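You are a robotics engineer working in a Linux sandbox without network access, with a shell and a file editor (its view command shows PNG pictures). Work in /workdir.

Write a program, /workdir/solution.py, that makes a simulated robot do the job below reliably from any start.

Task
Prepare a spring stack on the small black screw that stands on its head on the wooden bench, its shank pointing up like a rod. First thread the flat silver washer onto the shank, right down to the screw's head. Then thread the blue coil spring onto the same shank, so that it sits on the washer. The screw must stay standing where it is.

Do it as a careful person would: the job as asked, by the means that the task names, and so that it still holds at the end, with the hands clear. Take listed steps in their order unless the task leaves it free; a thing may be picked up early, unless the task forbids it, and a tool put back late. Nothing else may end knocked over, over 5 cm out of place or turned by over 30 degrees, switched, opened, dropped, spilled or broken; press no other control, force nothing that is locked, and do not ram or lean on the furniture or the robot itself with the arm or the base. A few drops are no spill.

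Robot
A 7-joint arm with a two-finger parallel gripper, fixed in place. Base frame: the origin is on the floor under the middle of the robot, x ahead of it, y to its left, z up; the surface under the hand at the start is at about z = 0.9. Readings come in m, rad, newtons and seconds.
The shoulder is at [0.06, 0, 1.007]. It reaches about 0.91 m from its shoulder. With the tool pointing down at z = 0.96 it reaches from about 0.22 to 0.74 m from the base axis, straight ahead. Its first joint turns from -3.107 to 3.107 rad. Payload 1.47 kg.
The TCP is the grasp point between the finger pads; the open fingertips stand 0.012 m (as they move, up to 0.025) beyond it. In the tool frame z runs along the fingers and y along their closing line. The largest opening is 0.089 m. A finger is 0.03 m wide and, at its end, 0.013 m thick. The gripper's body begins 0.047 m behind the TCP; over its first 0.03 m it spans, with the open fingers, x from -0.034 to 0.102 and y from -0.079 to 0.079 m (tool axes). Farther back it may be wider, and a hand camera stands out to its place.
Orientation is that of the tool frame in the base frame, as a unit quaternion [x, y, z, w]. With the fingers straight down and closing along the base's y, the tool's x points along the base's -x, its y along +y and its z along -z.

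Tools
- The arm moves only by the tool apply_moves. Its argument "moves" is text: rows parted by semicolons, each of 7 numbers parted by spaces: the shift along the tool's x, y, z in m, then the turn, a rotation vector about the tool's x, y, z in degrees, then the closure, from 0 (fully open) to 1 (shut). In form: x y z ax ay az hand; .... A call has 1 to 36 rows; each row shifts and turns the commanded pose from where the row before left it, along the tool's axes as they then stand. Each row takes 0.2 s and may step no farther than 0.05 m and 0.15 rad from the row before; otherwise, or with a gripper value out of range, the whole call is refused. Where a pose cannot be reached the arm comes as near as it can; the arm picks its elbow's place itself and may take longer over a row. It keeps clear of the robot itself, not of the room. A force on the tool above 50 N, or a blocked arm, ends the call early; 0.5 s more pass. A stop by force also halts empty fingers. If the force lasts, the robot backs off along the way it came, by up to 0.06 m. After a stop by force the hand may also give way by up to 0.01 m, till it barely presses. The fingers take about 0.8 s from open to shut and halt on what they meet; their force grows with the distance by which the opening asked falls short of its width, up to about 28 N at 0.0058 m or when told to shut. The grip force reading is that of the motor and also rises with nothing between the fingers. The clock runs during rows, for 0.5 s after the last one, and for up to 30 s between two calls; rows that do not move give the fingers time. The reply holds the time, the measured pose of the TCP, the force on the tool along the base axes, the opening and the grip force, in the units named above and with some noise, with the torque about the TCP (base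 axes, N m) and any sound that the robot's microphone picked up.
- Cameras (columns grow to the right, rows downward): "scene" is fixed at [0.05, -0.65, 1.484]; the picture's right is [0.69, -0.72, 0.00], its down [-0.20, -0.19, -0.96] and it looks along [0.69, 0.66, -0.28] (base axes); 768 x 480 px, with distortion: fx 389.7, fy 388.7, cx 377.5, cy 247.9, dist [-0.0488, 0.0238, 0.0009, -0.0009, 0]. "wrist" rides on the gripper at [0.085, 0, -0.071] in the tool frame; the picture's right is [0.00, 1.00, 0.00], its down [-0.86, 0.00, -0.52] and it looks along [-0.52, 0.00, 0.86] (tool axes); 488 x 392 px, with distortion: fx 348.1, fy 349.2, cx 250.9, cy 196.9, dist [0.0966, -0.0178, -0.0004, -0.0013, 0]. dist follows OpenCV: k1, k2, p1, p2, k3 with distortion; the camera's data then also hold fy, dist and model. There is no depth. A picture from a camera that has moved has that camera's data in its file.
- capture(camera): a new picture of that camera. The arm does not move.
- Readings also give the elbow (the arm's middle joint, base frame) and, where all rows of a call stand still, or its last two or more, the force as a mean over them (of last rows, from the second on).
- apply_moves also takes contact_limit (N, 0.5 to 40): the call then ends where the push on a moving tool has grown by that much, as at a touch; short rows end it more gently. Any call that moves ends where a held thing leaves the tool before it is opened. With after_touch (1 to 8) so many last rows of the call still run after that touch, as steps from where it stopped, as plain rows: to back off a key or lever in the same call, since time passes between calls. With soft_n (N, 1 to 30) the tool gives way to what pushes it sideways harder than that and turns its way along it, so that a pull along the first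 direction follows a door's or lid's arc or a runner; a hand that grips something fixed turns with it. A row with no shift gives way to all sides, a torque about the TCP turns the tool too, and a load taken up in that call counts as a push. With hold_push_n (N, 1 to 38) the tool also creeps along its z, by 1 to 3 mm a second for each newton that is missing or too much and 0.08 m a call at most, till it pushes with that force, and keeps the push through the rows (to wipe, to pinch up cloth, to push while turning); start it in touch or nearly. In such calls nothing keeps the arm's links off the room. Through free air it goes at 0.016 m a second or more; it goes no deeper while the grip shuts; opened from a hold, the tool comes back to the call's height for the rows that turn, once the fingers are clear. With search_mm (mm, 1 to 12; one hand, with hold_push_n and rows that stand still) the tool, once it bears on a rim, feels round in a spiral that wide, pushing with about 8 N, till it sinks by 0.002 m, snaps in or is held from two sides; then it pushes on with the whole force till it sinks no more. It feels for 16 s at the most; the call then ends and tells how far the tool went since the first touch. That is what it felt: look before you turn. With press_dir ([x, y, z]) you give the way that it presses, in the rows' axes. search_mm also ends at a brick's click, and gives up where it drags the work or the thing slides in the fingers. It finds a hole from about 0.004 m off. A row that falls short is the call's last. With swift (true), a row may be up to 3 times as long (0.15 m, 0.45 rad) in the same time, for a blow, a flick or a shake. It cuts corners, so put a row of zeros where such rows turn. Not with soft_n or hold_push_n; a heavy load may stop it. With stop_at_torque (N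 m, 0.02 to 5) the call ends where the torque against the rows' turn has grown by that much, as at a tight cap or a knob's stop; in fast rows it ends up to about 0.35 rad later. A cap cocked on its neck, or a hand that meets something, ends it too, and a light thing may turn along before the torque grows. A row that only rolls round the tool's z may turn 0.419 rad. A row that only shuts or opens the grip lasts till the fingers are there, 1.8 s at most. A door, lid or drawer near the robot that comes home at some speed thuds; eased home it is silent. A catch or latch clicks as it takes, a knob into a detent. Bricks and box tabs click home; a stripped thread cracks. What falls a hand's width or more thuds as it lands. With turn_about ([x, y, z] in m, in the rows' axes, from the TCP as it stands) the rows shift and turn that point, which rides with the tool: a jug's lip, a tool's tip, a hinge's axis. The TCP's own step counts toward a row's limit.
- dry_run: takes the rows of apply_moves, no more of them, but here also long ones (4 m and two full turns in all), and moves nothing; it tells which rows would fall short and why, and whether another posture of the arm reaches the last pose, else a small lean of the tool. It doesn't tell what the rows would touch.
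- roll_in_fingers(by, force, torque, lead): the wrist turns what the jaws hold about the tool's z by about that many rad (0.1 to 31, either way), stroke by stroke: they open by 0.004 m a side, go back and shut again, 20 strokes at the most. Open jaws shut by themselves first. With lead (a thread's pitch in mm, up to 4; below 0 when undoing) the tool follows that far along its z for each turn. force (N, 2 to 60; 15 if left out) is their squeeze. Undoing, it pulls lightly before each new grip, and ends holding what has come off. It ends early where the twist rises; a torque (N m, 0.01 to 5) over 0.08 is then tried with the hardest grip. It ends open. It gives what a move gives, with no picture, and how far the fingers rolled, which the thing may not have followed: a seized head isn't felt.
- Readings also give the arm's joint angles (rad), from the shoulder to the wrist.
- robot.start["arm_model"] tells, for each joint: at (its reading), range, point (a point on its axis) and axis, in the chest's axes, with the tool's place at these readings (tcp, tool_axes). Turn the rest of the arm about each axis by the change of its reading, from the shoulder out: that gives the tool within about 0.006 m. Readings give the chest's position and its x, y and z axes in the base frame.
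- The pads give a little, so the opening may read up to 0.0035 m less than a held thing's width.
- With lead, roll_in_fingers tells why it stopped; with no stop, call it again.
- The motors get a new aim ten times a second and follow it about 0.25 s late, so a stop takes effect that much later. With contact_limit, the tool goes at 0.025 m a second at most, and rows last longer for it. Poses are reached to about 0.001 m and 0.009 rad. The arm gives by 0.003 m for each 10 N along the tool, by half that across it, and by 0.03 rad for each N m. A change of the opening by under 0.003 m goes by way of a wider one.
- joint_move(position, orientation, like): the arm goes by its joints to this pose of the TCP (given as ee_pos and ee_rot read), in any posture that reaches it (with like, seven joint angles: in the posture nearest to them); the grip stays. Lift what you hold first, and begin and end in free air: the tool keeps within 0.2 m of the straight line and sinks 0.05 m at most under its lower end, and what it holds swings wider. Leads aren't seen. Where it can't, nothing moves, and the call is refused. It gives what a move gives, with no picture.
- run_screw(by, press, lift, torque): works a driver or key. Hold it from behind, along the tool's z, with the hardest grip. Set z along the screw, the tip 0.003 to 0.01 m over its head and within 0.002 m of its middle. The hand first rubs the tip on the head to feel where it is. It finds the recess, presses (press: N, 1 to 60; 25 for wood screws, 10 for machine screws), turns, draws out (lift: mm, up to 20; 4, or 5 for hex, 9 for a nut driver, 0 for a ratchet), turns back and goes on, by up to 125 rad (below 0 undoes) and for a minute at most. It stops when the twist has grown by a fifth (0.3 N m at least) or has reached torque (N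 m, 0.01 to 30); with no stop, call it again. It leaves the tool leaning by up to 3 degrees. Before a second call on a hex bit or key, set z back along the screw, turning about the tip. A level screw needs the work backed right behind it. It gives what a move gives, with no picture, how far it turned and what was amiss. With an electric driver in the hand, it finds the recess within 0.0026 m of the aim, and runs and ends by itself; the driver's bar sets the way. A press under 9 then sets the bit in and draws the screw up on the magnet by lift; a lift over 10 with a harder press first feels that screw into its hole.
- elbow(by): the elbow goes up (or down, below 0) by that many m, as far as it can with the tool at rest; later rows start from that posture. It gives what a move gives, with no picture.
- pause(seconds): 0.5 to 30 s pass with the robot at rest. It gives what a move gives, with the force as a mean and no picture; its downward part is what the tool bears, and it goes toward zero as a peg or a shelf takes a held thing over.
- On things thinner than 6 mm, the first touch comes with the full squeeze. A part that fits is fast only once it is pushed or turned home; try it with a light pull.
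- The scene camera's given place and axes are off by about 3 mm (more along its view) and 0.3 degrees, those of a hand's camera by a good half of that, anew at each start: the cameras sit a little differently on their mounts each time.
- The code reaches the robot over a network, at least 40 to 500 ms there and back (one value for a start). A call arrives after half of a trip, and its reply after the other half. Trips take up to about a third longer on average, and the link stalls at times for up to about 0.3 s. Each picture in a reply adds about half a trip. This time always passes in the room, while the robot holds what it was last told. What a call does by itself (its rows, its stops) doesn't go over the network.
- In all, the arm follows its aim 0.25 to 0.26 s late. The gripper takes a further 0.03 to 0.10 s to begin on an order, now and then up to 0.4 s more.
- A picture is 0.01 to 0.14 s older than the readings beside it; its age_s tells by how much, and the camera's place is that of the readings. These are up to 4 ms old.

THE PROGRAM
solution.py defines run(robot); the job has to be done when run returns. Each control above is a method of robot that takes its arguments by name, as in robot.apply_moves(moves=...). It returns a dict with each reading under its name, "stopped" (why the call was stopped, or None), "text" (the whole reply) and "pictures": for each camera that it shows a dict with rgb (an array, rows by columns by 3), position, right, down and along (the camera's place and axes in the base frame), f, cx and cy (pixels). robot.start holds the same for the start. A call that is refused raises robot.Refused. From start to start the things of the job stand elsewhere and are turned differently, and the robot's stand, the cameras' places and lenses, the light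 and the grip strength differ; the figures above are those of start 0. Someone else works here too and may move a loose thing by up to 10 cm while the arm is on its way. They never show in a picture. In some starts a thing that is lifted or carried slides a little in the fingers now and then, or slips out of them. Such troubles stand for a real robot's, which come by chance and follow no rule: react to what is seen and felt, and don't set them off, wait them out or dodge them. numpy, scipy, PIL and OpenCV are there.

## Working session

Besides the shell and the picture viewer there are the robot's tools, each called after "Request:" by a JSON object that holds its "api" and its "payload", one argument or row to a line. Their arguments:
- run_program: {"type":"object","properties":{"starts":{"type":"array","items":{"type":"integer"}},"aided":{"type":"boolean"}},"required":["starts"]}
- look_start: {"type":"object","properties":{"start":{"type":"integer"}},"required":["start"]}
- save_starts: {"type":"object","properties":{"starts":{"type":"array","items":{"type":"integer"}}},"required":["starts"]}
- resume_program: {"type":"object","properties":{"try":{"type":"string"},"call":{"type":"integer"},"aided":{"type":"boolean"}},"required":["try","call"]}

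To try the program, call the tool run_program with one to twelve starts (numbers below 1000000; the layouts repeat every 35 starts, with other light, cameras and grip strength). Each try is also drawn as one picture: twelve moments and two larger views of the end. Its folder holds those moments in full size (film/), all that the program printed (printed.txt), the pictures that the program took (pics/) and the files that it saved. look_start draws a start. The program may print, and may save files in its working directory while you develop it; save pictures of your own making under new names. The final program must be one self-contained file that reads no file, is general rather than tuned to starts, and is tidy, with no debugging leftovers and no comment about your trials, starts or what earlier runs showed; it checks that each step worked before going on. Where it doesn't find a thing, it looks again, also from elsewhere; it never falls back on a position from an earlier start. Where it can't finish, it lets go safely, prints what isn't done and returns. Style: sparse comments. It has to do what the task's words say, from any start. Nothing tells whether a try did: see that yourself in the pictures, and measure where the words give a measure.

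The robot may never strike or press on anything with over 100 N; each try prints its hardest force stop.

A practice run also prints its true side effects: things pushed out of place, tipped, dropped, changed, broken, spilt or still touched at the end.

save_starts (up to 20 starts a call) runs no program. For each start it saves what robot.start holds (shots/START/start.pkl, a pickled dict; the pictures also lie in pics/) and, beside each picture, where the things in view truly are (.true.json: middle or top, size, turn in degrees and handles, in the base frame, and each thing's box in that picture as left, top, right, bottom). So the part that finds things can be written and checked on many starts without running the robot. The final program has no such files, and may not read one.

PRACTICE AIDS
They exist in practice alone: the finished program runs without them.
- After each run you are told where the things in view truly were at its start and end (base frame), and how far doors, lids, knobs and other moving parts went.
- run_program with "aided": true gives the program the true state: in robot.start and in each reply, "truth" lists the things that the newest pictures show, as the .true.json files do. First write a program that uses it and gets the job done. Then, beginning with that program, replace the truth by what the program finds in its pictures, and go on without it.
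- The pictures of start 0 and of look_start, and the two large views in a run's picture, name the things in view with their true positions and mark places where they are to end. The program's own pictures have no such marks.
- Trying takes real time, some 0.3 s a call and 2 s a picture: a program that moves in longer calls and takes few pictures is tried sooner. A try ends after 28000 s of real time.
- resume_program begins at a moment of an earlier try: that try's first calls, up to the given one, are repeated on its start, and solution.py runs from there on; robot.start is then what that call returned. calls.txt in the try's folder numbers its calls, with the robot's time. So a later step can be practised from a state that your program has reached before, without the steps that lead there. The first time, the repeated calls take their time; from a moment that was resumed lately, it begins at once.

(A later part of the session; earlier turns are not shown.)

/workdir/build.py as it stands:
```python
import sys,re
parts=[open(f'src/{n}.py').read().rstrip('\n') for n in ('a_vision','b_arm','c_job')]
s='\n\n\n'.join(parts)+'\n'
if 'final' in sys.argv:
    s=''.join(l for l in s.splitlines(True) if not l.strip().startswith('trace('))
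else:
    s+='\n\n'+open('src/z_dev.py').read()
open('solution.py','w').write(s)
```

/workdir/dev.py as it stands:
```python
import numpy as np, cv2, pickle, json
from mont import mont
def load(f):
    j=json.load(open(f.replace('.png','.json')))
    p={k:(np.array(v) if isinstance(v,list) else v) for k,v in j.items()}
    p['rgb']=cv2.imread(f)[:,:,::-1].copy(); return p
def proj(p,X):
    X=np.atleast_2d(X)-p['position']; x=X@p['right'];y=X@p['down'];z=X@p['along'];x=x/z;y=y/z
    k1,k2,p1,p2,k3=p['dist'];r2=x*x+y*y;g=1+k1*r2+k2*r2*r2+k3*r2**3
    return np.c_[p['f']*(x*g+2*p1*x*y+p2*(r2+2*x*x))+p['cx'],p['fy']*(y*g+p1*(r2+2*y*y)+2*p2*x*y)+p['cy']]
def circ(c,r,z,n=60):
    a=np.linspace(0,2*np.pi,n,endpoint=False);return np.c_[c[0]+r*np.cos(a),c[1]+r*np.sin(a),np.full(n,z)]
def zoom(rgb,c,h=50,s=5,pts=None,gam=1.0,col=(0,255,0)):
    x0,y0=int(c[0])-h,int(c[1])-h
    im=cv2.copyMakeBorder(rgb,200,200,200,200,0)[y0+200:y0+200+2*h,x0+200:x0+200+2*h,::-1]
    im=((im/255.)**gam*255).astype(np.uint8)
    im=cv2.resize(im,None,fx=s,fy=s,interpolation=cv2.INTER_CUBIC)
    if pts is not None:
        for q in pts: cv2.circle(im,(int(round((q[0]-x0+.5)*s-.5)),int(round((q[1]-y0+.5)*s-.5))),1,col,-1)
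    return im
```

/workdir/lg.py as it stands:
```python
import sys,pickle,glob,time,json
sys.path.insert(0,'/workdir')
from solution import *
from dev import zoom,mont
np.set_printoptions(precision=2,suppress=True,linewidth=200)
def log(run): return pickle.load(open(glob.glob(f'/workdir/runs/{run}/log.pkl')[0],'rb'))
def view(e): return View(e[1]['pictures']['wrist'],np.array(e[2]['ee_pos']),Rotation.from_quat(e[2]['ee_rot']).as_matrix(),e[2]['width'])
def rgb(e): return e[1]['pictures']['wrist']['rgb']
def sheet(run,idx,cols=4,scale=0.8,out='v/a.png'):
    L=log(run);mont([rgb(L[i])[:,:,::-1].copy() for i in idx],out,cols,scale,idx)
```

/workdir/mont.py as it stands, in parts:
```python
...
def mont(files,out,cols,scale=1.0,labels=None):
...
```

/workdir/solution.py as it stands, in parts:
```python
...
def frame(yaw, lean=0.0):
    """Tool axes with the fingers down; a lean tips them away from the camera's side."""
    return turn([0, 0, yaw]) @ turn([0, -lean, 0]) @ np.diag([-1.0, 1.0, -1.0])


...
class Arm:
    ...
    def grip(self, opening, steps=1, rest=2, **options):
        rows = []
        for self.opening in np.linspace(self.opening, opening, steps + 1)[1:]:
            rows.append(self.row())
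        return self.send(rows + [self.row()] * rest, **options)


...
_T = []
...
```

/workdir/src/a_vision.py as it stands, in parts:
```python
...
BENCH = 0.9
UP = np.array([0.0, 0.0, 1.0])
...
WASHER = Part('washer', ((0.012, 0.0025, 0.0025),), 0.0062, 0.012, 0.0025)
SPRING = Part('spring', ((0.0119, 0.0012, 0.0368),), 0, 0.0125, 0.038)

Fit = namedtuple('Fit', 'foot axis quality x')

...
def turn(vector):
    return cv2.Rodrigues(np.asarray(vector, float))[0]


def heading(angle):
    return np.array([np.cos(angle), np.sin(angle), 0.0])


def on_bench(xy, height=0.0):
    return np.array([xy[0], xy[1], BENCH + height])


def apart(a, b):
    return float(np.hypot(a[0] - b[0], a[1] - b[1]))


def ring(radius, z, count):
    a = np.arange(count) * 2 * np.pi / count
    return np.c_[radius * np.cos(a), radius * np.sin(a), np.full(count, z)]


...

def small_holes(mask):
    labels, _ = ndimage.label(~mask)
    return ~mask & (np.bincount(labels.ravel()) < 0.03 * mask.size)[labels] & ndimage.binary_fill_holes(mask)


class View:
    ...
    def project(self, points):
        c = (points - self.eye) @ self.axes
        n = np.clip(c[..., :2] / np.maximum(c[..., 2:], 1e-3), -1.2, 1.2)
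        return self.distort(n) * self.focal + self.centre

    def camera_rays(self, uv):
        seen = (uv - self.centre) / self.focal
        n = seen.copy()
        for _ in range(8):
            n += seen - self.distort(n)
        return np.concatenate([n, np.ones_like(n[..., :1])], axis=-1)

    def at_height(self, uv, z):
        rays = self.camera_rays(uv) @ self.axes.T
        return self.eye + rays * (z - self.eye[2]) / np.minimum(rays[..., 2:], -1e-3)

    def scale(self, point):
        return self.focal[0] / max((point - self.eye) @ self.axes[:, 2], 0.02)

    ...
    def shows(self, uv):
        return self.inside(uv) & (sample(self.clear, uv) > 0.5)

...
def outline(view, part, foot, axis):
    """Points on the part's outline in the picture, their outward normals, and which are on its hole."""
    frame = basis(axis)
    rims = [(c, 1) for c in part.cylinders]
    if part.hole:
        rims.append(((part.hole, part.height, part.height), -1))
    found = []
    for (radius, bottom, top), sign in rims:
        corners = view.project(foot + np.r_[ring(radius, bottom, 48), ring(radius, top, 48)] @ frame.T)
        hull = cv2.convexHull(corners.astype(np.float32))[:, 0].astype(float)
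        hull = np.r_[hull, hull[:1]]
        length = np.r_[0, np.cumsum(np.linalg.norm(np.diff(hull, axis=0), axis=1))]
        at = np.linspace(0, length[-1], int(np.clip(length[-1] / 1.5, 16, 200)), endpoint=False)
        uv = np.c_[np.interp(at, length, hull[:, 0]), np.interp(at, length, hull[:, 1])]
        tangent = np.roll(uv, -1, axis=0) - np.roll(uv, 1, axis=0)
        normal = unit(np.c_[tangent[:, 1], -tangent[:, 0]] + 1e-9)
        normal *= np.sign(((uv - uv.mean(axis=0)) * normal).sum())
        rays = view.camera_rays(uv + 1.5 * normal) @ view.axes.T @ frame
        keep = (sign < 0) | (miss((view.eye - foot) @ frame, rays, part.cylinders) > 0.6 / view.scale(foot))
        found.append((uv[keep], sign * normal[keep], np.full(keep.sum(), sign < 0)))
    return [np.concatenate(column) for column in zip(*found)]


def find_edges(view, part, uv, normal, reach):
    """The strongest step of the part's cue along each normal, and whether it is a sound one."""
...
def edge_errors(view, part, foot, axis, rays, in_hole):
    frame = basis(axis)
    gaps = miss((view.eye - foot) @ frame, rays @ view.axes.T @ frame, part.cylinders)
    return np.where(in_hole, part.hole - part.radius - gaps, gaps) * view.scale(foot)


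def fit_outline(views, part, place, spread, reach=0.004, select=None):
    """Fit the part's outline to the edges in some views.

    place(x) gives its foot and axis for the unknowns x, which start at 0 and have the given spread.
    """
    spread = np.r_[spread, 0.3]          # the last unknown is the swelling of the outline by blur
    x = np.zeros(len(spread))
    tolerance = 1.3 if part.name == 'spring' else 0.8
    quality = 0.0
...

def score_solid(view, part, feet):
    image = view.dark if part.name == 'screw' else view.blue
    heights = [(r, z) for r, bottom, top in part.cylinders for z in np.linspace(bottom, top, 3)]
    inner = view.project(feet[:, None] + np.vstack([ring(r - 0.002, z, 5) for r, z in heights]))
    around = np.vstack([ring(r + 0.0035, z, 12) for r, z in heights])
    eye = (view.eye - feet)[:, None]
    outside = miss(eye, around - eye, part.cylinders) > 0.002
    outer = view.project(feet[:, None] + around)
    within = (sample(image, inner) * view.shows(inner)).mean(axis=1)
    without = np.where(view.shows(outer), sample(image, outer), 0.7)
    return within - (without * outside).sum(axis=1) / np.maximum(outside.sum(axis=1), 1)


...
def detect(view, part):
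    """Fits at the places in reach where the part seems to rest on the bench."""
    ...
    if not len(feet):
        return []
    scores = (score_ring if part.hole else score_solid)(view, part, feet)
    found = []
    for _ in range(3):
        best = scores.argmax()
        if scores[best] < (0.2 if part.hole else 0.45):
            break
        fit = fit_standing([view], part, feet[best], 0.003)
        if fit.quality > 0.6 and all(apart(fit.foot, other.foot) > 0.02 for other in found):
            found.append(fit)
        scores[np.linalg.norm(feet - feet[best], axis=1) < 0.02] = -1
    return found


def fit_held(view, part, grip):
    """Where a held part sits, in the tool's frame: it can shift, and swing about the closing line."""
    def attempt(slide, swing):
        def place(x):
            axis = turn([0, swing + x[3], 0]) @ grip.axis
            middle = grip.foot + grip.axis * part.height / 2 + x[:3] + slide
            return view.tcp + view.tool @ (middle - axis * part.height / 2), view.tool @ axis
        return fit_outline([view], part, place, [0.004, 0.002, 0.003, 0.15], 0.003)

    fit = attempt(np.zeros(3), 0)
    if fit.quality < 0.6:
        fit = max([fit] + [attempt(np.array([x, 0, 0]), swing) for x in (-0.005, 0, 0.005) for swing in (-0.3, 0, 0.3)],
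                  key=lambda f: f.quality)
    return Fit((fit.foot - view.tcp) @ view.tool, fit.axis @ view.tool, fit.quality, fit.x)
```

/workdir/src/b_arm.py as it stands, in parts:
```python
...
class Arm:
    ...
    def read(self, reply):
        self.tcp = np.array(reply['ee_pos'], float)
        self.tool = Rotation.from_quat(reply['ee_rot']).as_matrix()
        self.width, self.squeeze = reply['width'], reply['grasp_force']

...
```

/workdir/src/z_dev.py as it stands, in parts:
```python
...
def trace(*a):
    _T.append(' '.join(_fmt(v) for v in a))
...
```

```bash
cd /workdir && python - <<'E'
import glob,re
for d in sorted(glob.glob('runs/011_*')):
    o=d+' '
    prev=None
    for l in open(d+'/trace.txt'):
        if l.startswith('S '):
            w=l.replace('[','').replace(']','').replace(',','').split();v=list(map(float,w[3:]))
            if w[1]=='ref': o+='\n   ref%s '%w[2]+' '.join(w[3:8]);prev=v
            elif max(abs(a-b) for a,b in zip(v[:4],prev[:4]))>1.4: o+=' | %s: '%w[2]+' '.join(w[3:8]);prev=v
            else: o+=' .'
        elif 'left the' in l: o+=' DROP'
    print(o)
E
```

```text
runs/011_start10 
   ref11 1.3 -0.4 14.8 0 -126.0000 . . . . .
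   ref21 0.8 0.1 15.9 0 -125.0000 . . . . .
runs/011_start11 
runs/011_start12 
   ref7 -3.8 -0.4 15.1 0 -14.0000 . | 9: 53.3 2.5 92.8 90 -89.0000 DROP .
runs/011_start13 
   ref7 -0.7 -0.3 14.8 0 84.0000 . . . . .
   ref17 0.8 -0.4 14.7 0 84.0000 . . . . .
   ref27 2.5 -0.1 15.4 0 84.0000 . . . . .
runs/011_start15 
   ref10 -0.7 -0.2 14.0 0 104.0000 . DROP | 12: -2.1 -0.2 83.3 0 106.0000
   ref17 -1.9 -0.1 15.0 0 106.0000 . DROP | 19: -1.2 34.6 92.6 91 30.0000
runs/011_start18 
   ref7 3.9 0.2 14.6 0 -38.0000 . . . . .
   ref17 1.4 0.2 15.4 1 -37.0000 . . . . .
   ref27 1.7 0.1 14.7 0 -38.0000 . . . . .
runs/011_start19 
   ref7 0.3 0.0 15.1 2 145.0000 . | 9: -4.7 7.3 84.7 0 148.0000 DROP .
   ref18 -1.8 0.1 15.4 2 153.0000 . . . . .
runs/011_start2 
   ref7 0.2 -0.4 15.0 1 -29.0000 . | 9: 0.8 0.1 28.0 4 -31.0000 . . .
   ref17 1.0 0.1 14.4 1 -31.0000 . . . . .
   ref27 -0.6 0.2 15.2 1 -31.0000 . | 29: -0.1 -0.5 27.4 15 -31.0000 . . .
runs/011_start21 
   ref7 1.7 0.2 15.2 0 116.0000 . . . . .
   ref17 2.4 -0.2 15.2 0 118.0000 . | 19: 4.2 0.1 31.8 13 117.0000 | 20: 2.9 0.0 32.2 10 78.0000 . .
   ref27 1.9 -0.7 15.0 1 117.0000 . . . . .
runs/011_start4 
   ref7 1.6 0.1 14.0 0 179.0000 | 8: 1.5 0.2 26.8 0 -177.0000 . . . .
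   ref17 -0.4 0.3 15.9 0 -177.0000 . . . . .
   ref27 -0.7 0.1 14.4 0 -177.0000 . . . . .
```

```bash
cd /workdir && head -24 runs/011_start11/trace.txt | cut -c1-200; head -24 runs/011_start10/trace.txt | tail -18| cut -c1-200; python build.py; python - <<'E'
from lg import *
ims=[rgb(log('011_start11')[i])[:,:,::-1].copy() for i in (4,5,6,7)]+[rgb(log('011_start12')[i])[:,:,::-1].copy() for i in (9,10)]+[rgb(log('011_start15')[i])[:,:,::-1].copy() for i in (19,20)]
mont(ims,'v/a.png',4,0.8)
E
```

```text
  pic 0 call 2 t 2.4000 [524.6, 70.3, 1219.8]
  pic 1 call 5 t 7.5000 [448.4, 265.1, 1219.3]
  pic 2 call 7 t 11.5000 [376.9, 98.6, 1220.2]
stance 4.4904 -1.8458 -0.4028 0.0000 0.0000
  pic 3 call 10 t 18.2000 [628.2, 58.5, 1039.9] ('washer', [0.593, 0.277, 0.901], 0) ('cap sc', [0.629, 0.06, 0.915], 0) ('die sp', [0.52, 0.05, 0.919], 0)
stance 0.0646 -1.0359 -1.8430 0.0000 0.0000
  pic 4 call 12 t 21.9000 [519.6, 45.8, 1039.4] ('washer', [0.593, 0.277, 0.901], 0) ('cap sc', [0.629, 0.06, 0.915], 0) ('die sp', [0.52, 0.05, 0.919], 0)
stance 9.2593 -4.9233 -3.1510 0.0000 0.0000
stance 0.2980 -1.1979 -4.9233 0 0.0000
  pic 5 call 15 t 26.0000 [521.3, 47.2, 992.9] ('washer', [0.593, 0.277, 0.901], 0) ('cap sc', [0.629, 0.06, 0.915], 0) ('die sp', [0.443, 0.025, 0.912], 90)
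pick spring [521.7, 47.0, 900.0] 0.0000
  pic 6 call 19 t 33.7000 [522.4, 46.3, 1120.3] ('washer', [0.593, 0.277, 0.901], 0) ('cap sc', [0.629, 0.06, 0.915], 0) ('die sp', [0.443, 0.025, 0.912], 90)
  pic 7 call 21 t 40.5000 [521.8, 46.0, 1121.1] ('washer', [0.593, 0.277, 0.901], 0) ('cap sc', [0.629, 0.06, 0.915], 0) ('die sp', [0.443, 0.025, 0.912], 90)
  pic 8 call 23 t 47.4000 [524.6, 70.1, 1220.0] ('washer', [0.593, 0.277, 0.901], 0) ('cap sc', [0.629, 0.06, 0.915], 0) ('die sp', [0.443, 0.025, 0.912], 90)
  pic 9 call 25 t 51.3000 [449.0, 263.2, 1220.0] ('washer', [0.593, 0.277, 0.901], 0) ('cap sc', [0.629, 0.06, 0.915], 0) ('die sp', [0.443, 0.025, 0.912], 90)
  pic 10 call 27 t 55.0000 [375.3, 95.5, 1219.5] ('washer', [0.593, 0.277, 0.901], 0) ('cap sc', [0.629, 0.06, 0.915], 0) ('die sp', [0.443, 0.025, 0.912], 90)
  pic 11 call 30 t 61.0000 [314.5, 394.4, 1221.3] ('washer', [0.593, 0.277, 0.901], 0) ('cap sc', [0.629, 0.06, 0.915], 0) ('die sp', [0.443, 0.025, 0.912], 90)
  pic 12 call 33 t 68.2000 [508.1, -137.8, 1220.7] ('washer', [0.593, 0.277, 0.901], 0) ('cap sc', [0.629, 0.06, 0.915], 0) ('die sp', [0.443, 0.025, 0.912], 90)
  pic 13 call 35 t 73.7000 [582.5, -53.1, 1220.7] ('washer', [0.593, 0.277, 0.901], 0) ('cap sc', [0.629, 0.06, 0.915], 0) ('die sp', [0.443, 0.025, 0.912], 90)
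stance 0.0052 -2.4937 -2.5590 0.0000 0.0000
  pic 14 call 38 t 79.3000 [445.6, 23.3, 1040.9] ('washer', [0.593, 0.277, 0.901], 0) ('cap sc', [0.629, 0.06, 0.915], 0) ('die sp', [0.443, 0.025, 0.912], 90)
  pic 15 call 41 t 84.2000 [555.6, 183.3, 1220.3] ('washer', [0.593, 0.277, 0.901], 0) ('cap sc', [0.629, 0.06, 0.915], 0) ('die sp', [0.443, 0.025, 0.912], 90)
  pic 16 call 44 t 89.6000 [427.7, 379.4, 1221.3] ('washer', [0.593, 0.277, 0.901], 0) ('cap sc', [0.629, 0.06, 0.915], 0) ('die sp', [0.443, 0.025, 0.912], 90)
  pic 17 call 47 t 95.0000 [220.9, 252.0, 1219.9] ('washer', [0.593, 0.277, 0.901], 0) ('cap sc', [0.629, 0.06, 0.915], 0) ('die sp', [0.443, 0.025, 0.912], 90)
  pic 4 call 10 t 25.7000 [575.9, -72.3, 1040.4] ('washer', [0.469, 0.438, 0.901], 0) ('cap sc', [0.497, 0.315, 0.915], 0) ('die sp', [0.577, -0.069, 0.919], 0)
stance 4.4430 -4.2754 -1.9889 0.0000 0.0000
stance 0.7459 -4.9233 -4.2754 0 0.0000
  pic 5 call 13 t 29.9000 [578.1, -70.3, 993.4] ('washer', [0.469, 0.438, 0.901], 0) ('cap sc', [0.497, 0.315, 0.915], 0) ('die sp', [0.577, -0.069, 0.919], 0)
pick spring [577.3, -69.6, 900.0] 0.9589
  pic 6 call 15 t 31.8000 [577.9, -70.1, 972.8] ('washer', [0.469, 0.438, 0.901], 0) ('cap sc', [0.497, 0.315, 0.915], 0) ('die sp', [0.52, -0.062, 0.919], 0)
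pick spring [577.3, -69.6, 900.0] 0.0000
  pic 7 call 21 t 45.9000 [577.8, -69.3, 1120.1] ('washer', [0.469, 0.438, 0.901], 0) ('cap sc', [0.497, 0.315, 0.915], 0) ('die sp', [0.52, -0.062, 0.919], 0)
stance 0.0039 -0.5500 -0.5986 0.0000 0.0000
  pic 8 call 23 t 48.9000 [518.5, -62.2, 1039.6] ('washer', [0.469, 0.438, 0.901], 0) ('cap sc', [0.497, 0.315, 0.915], 0) ('die sp', [0.52, -0.062, 0.919], 0)
stance 4.4313 -4.2754 -2.1353 0.0000 0.0000
stance 0.0000 -4.2754 -4.2754 0 0.0000
  pic 9 call 26 t 58.5000 [518.6, -62.3, 993.0] ('washer', [0.469, 0.438, 0.901], 0) ('cap sc', [0.497, 0.315, 0.915], 0) ('die sp', [0.52, -0.062, 0.919], 0)
pick spring [520.3, -61.8, 900.0] 0.8776
  pic 10 call 28 t 60.6000 [519.8, -60.6, 972.5] ('washer', [0.469, 0.438, 0.901], 0) ('cap sc', [0.497, 0.315, 0.915], 0) ('die sp', [0.52, -0.062, 0.919], 0)
pick spring [520.4, -61.6, 900.0] 0.7811
grasp [520.3, -60.9, 933.8] 0.0244
  pic 11 call 31 t 65.6000 [520.3, -60.9, 933.8] ('washer', [0.469, 0.438, 0.901], 0) ('cap sc', [0.497, 0.315, 0.915], 0) ('die sp', [0.521, -0.062, 0.919], 0)Traceback (most recent call last):
  File "<stdin>", line 2, in <module>
IndexError: list index out of range
```

View /workdir/v/a.png

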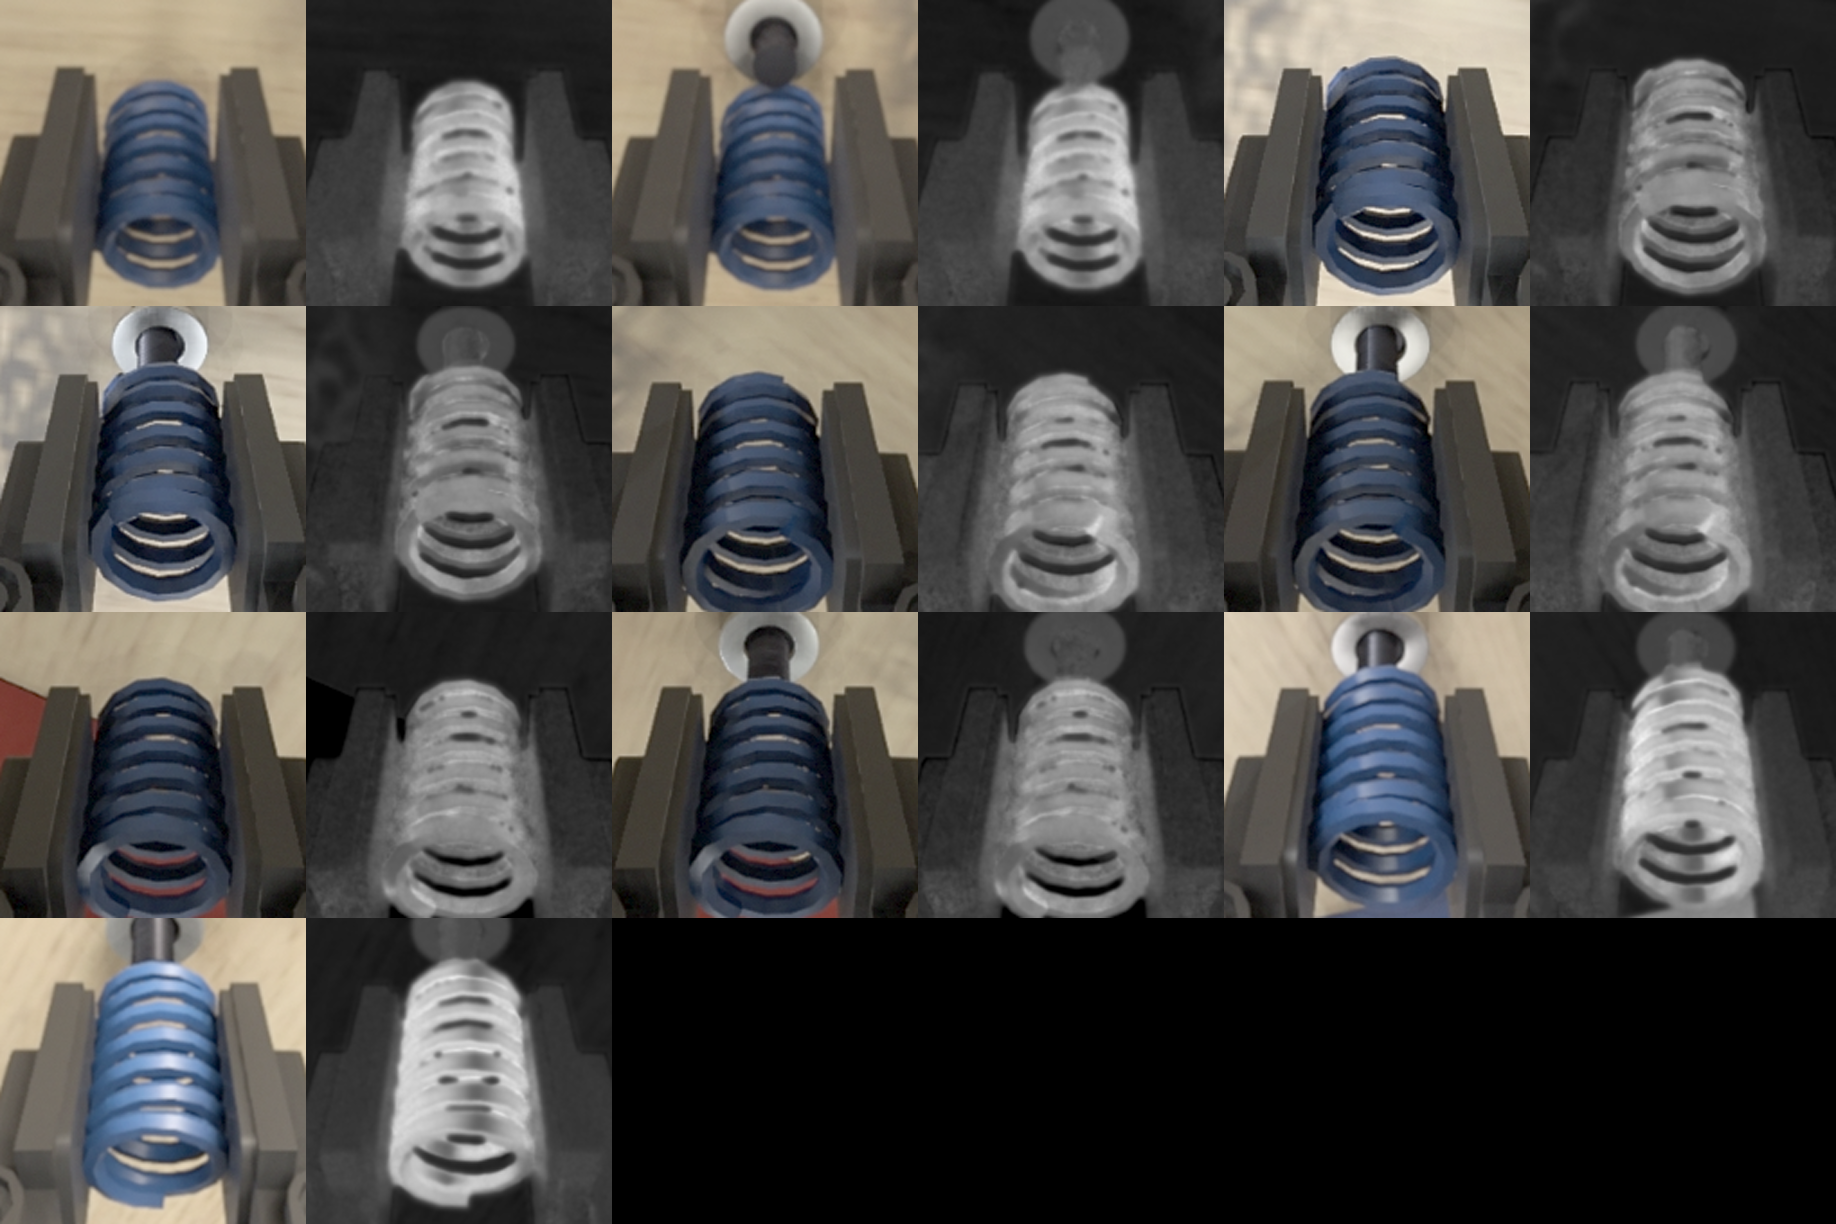

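```bash
cd /workdir && python - <<'E'
from lg import *
ims=[rgb(log('011_start11')[i])[:,:,::-1].copy() for i in (5,6,8,14)]+[rgb(log('011_start12')[i])[:,:,::-1].copy() for i in (9,10)]+[rgb(log('011_start15')[i])[:,:,::-1].copy() for i in (19,)]+[rgb(log('008_start4')[17])[:,:,::-1].copy()]
mont(ims,'v/a.png',4,0.8)
print([len(log(r)) for r in ('011_start11','011_start12','011_start15')], tail:=open('runs/011_start15/trace.txt').read()[-300:])
E
```

```text
[19, 23, 20] ool; the commanded pose is now the measured one [395.0, 104.2, 1004.5] [-0.5, 0.5, 0.5] 0.0171
  pic 19 call 49 t 87.0000 [395.0, 104.2, 1004.5] ('washer', [0.504, 0.381, 0.901], 0) ('cap sc', [0.555, 0.25, 0.915], 0) ('die sp', [0.414, 0.075, 0.912], 91)
S m 19 [-1.2, 34.6, 92.6] 91 30.0000 0.0171
```

View /workdir/v/a.png

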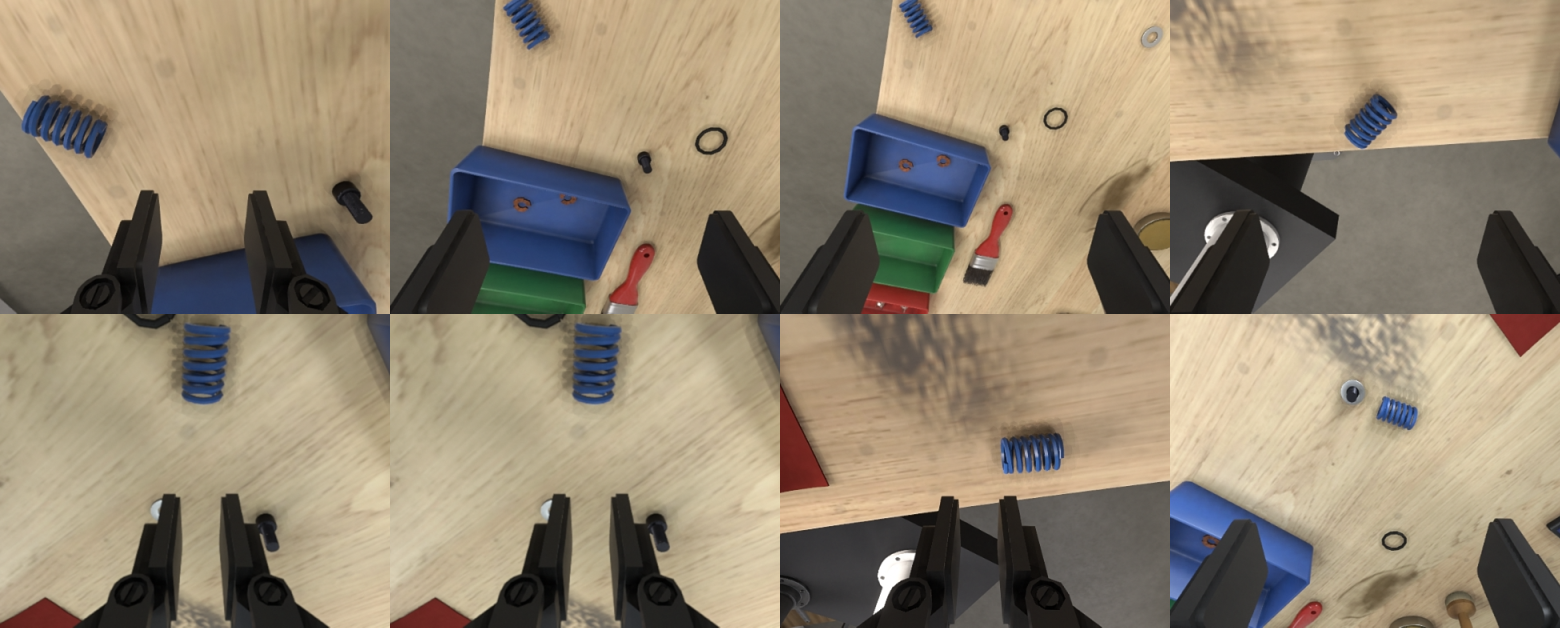

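```bash
cd /workdir && python - <<'E'
s=open('src/a_vision.py').read()
s=s[:s.index("def fit_held")]
s+='''def detect_lying(view):
    """Fits of blue patches that are a spring on its side; their foot is the spot under its middle."""
    mask = cv2.morphologyEx((view.tint > 0.6).astype(np.uint8), cv2.MORPH_CLOSE, np.ones((5, 5), np.uint8))
    found = []
    for contour in cv2.findContours(mask, cv2.RETR_EXTERNAL, cv2.CHAIN_APPROX_NONE)[0]:
        hull = cv2.convexHull(contour)[:, 0].astype(float)
        middle = view.at_height(hull.mean(axis=0), BENCH + SPRING.radius)
        area = cv2.contourArea(cv2.convexHull(contour)) / view.scale(middle) ** 2
        if not 0.0005 < area < 0.002 or not view.shows(hull).all():
            continue
        rays = view.camera_rays(resample(hull, 60))

        def errors(x, lying):
            axis = heading(x[2]) if lying else UP
            centre = on_bench(middle + 0.01 * np.r_[x[:2], 0], SPRING.radius if lying else SPRING.height / 2)
            return edge_errors(view, SPRING, centre - axis * SPRING.height / 2, axis, rays, False) / view.scale(middle) / 0.001

        standing = least_squares(errors, [0, 0, 0], args=(False,), max_nfev=15)
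        best = min((least_squares(errors, [0, 0, angle], args=(True,), max_nfev=15) for angle in (0, 1, 2)),
                   key=lambda result: result.cost)
        if best.cost < 0.7 * standing.cost:
            quality = np.mean(np.abs(best.fun) < 1.5)
            found.append(Fit(on_bench(middle + 0.01 * np.r_[best.x[:2], 0]), heading(best.x[2]), quality))
    return [fit for fit in found if fit.quality > 0.6]


def fit_held_washer(view, grip):
    """Where the held washer sits, in the tool's frame. It can slide and tilt, but its depth there is known."""
    def place(x):
        return view.tcp + view.tool @ (grip.foot + x[:3] + [slide, 0, 0]), view.tool @ turn([0, x[3], 0]) @ grip.axis

    fits = []
    for slide in (0, -0.005, 0.005):
        fits.append(fit_outline(view, WASHER, place, [0.004, 0.002, 0.003, 0.15], 0.003))
        if fits[-1].quality > 0.6:
            break
    fit = max(fits, key=lambda fit: fit.quality)
    eye, foot = (np.array([view.eye, fit.foot]) - view.tcp) @ view.tool
    return Fit(eye + (foot - eye) * (grip.foot[2] - eye[2]) / (foot[2] - eye[2]), fit.axis @ view.tool, fit.quality)


def has_shifted(before, after, grip):
    """Whether the held spring's coils stand elsewhere in one picture than in the other."""
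    images = []
    for view in (before, after):
        shade = np.log(view.level + 0.05)
        images.append(np.clip(shade - cv2.GaussianBlur(shade, (0, 0), 3), -0.3, 0.3))
    for height in (0.009, 0.022):
        middle = before.project(before.tcp + before.tool @ (grip.foot + height * grip.axis + [0.006, 0, 0]))
        column, row = np.rint(middle).astype(int)
        patches = [image[row - r:row + r, column - r:column + r] for image, r in zip(images, (20, 24))]
        match = cv2.matchTemplate(patches[1], patches[0], cv2.TM_CCOEFF_NORMED)
        offset = np.array(np.unravel_index(match.argmax(), match.shape)) - 4
        trace('match', height, match.max(), offset / 1000)
        if match.max() < 0.45 or np.abs(offset).max() > 2:
            return True
    return False
'''
s=s.replace("Fit = namedtuple('Fit', 'foot axis quality x')","Fit = namedtuple('Fit', 'foot axis quality')")
s=s.replace('''        hull = np.r_[hull, hull[:1]]
        length = np.r_[0, np.cumsum(np.linalg.norm(np.diff(hull, axis=0), axis=1))]
        at = np.linspace(0, length[-1], int(np.clip(length[-1] / 1.5, 16, 200)), endpoint=False)
        uv = np.c_[np.interp(at, length, hull[:, 0]), np.interp(at, length, hull[:, 1])]
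''','''        uv = resample(hull, int(np.clip(cv2.arcLength(hull.astype(np.float32), True) / 1.5, 16, 200)))
''')
s=s.replace('''def small_holes(''','''def resample(polygon, count):
    closed = np.r_[polygon, polygon[:1]]
    length = np.r_[0, np.cumsum(np.linalg.norm(np.diff(closed, axis=0), axis=1))]
    at = np.linspace(0, length[-1], count, endpoint=False)
    return np.c_[np.interp(at, length, closed[:, 0]), np.interp(at, length, closed[:, 1])]


def small_holes(''')
a=s.index("def fit_outline");b=s.index("def score_solid")
s=s[:a]+'''def fit_outline(view, part, place, spread, reach, select=None):
    """Fit the part's outline to the edges in a view.

    place(x) gives its foot and axis for the unknowns x, which start at 0 and have the given spread.
    """
    spread = np.r_[spread, 0.3]          # the last unknown is the swelling of the outline by blur
    x = np.zeros(len(spread))
    tolerance = 1.3 if part is SPRING else 0.8
    for share in (1, 0.5, 0, 0):
        foot, axis = place(x * spread)
        uv, normal, in_hole = outline(view, part, foot, axis)
        keep = select(uv, normal) if select else np.ones(len(uv), bool)
        edge, sound = find_edges(view, part, uv[keep], normal[keep], max(2.0, share * reach * view.scale(foot)))
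        if sound.sum() < 12:
            return Fit(foot, axis, 0.0)
        rays, in_hole = view.camera_rays(edge[sound]), in_hole[keep][sound]

        def errors(x):
            return edge_errors(view, part, *place(x * spread), rays, in_hole) - x[-1] * spread[-1]

        x = least_squares(lambda x: np.r_[errors(x), 0.4 * x], x, loss='cauchy',
                          f_scale=tolerance * (0.6 + 1.5 * share), max_nfev=20).x
    return Fit(*place(x * spread), np.sum(np.abs(errors(x)) < tolerance) / keep.sum())


def fit_standing(view, part, foot, reach, select=None):
    return fit_outline(view, part, lambda x: (foot + np.r_[x[:2], 0], UP), [0.01, 0.01], reach, select)


'''+s[b:]
s=s.replace("fit_standing([view], part, feet[best], 0.003)","fit_standing(view, part, feet[best], 0.003)")
open('src/a_vision.py','w').write(s)
E
python build.py && cat > t4.py <<'E'
from lg import *
import solution as S
for d in sorted(glob.glob('runs/011_*')):
    L=log(d[5:]);o=d[5:]+' '
    for l in open(d+'/trace.txt'):
        if l.startswith('S '):
            w=l.replace('[','').replace(']','').replace(',','').split();v=np.array(list(map(float,w[3:])));i=int(w[2])
            if w[1]=='ref': ref=view(L[i]);g=Fit(np.array([0,0,.034]),-UP,1);r=v;o+='\n  '
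            elif v[-1]>0.02:
                S._T.clear();c=has_shifted(ref,view(L[i]),g);ch=np.abs(v[:4]-r[:4]).max()>1.6
                o+=(' !!' if c!=ch else ' ')+('S' if ch else '')+'('+' '.join(t.split(' ',2)[2].replace('.0','').replace(', ',',')[1:4]+t.split(' ',3)[3].replace('.0','').replace(', ',',') for t in S._T)+')'
    print(o)
E
python t4.py; cat > t5.py <<'E'
from lg import *
t0=time.time();n=0
for d in sorted(glob.glob('runs/011_*')+['runs/008_start4']+glob.glob('runs/006_*')):
    T=None;o=''
    for i,e in enumerate(log(d[5:])):
        for t in e[1]['truth']:
            if t['name']=='die spring':T=t
        if T is None or (0.02<e[2]['width']<0.03): continue
        v=view(e);c=np.array(T['centre']);ly=T['tilt']>80;n+=1
        vis=v.shows(v.project(c+ring(.022,0,8))).all()
        F=detect_lying(v)
        if ly and vis and not F:o+=f' miss{i}'
        for f in F:
            o+=' %s%d(q%.2f e%.1f a%.0f/%.0f)'%('' if ly else 'FALSE',i,f.quality,apart(f.foot,c)*1e3,np.degrees(np.arctan2(f.axis[1],f.axis[0]))%180,(T['yaw']+90)%180)
        if ly: o+=''.join(' UP%d(%.2f)'%(i,f.quality) for f in detect(v,SPRING))
    if o:print(d,o)
print(n,(time.time()-t0)/n)
E
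python t5.py
```

```text
011_start10 
   (.65[0,0] .79[0,0]) (.60[-1,-2] .73[0,0]) !!(.51[-2,-3]) (.59[-1,-2] .74[0,0]) (.62[0,0] .77[0,0])
   (.67[0,0] .79[0,0]) (.60[-1,-2] .73[0,0]) !!(.49[-2,-2] .43[-1,0]) (.60[-1,-2] .73[0,0]) (.64[0,0] .77[0,0])
011_start11 
011_start12 
   (.87[0,0] .90[0,0])
011_start13 
   (.61[1,0] .87[0,0]) (.54[1,0] .79[0,0]) !!(.31[2,0]) (.53[1,0] .79[0,0]) (.60[1,0] .84[0,0])
   (.82[0,0] .88[0,0]) (.77[0,0] .84[0,0]) (.76[0,0] .77[0,0]) (.77[0,0] .84[0,0]) (.80[0,0] .86[0,0])
   (.92[0,0] .95[0,0]) (.87[0,0] .91[0,0]) (.86[0,0] .73[0,0]) (.87[0,0] .91[0,0]) (.90[0,0] .93[0,0])
011_start15 
   (.86[0,0] .95[0,0])
   (.88[0,0] .95[0,0])
011_start18 
   (.68[0,0] .96[0,0]) (.86[0,0] .79[0,0]) (.54[-1,1] .47[0,-1]) (.86[0,0] .78[0,0]) (.69[-1,1] .87[0,0])
   (.89[0,0] .83[0,0]) (.91[0,0] .85[0,0]) (.86[0,0] .59[0,-1]) (.91[0,0] .85[0,0]) (.85[0,0] .77[0,0])
   (.88[0,0] .84[0,0]) (.88[0,0] .86[0,0]) (.86[0,0] .73[0,0]) (.88[0,0] .86[0,0]) (.87[0,0] .84[0,0])
011_start19 
   (.98[0,0] .99[0,0])
   (.91[0,0] .93[0,0]) (.82[0,0] .90[0,0]) (.75[0,0] .68[0,0]) (.82[0,0] .90[0,0]) (.88[0,0] .92[0,0])
011_start2 
   (.98[0,0] .99[0,0]) S(.68[-4,0]) S(.67[-4,0]) S(.68[-4,0]) S(.66[-4,0])
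   (.98[0,0] .99[0,0]) (.93[0,0] .94[0,0]) (.89[0,0] .91[0,0]) (.93[0,0] .94[0,0]) (.98[0,0] .98[0,0])
   (.97[0,0] .98[0,0]) S(.39[4,1]) S(.39[4,0]) S(.40[4,1]) S(.41[4,1])
011_start21 
   (.95[0,0] .97[0,0]) (.91[0,0] .95[0,0]) (.90[0,0] .91[0,0]) (.87[0,0] .89[0,0]) (.88[0,0] .90[0,0])
   (.95[0,0] .98[0,0]) S(.21[-2,1]) S(.25[2,0]) S(.29[2,0]) S(.27[2,0])
   (.94[0,0] .96[0,0]) (.90[0,0] .93[0,0]) (.89[0,0] .90[0,0]) (.87[2,-1] .86[2,0]) (.89[2,0] .87[2,0])
011_start4 
   S(.70[-3,0]) S(.73[-3,0]) S(.71[-3,0]) S(.73[-3,0]) S(.71[-3,0])
   (.98[0,0] .99[0,0]) (.94[0,0] .97[0,0]) (.88[0,0] .91[0,0]) (.94[0,0] .97[0,0]) (.97[0,0] .98[0,0])
   (.97[0,0] .98[0,0]) (.92[0,0] .96[0,0]) (.83[0,0] .88[0,0]) (.91[0,0] .96[0,0]) (.95[0,0] .98[0,0])
runs/008_start4  17(q0.73 e0.3 a65/65) 18(q0.88 e0.8 a65/65) miss20 miss21 miss22 25(q0.68 e1.2 a64/65) miss26 miss27
runs/011_start11  5(q0.83 e3.4 a179/179) miss7 miss10 miss13 UP13(0.64) 14(q0.88 e4.4 a178/179) miss15 miss16 miss17 miss18
runs/011_start12  9(q0.73 e2.1 a2/1) 10(q0.75 e2.0 a2/1) miss11 UP11(0.78) miss12 UP12(0.68) miss14 UP14(0.70) miss15 UP15(0.71) 16(q0.93 e0.9 a180/1) miss17 UP17(0.74) miss18 UP18(0.70) miss20 UP20(0.68) miss21 UP21(0.72) 22(q0.85 e0.8 a180/1)
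runs/011_start15  19(q0.78 e3.6 a131/120)
329 0.23123223730858336
```

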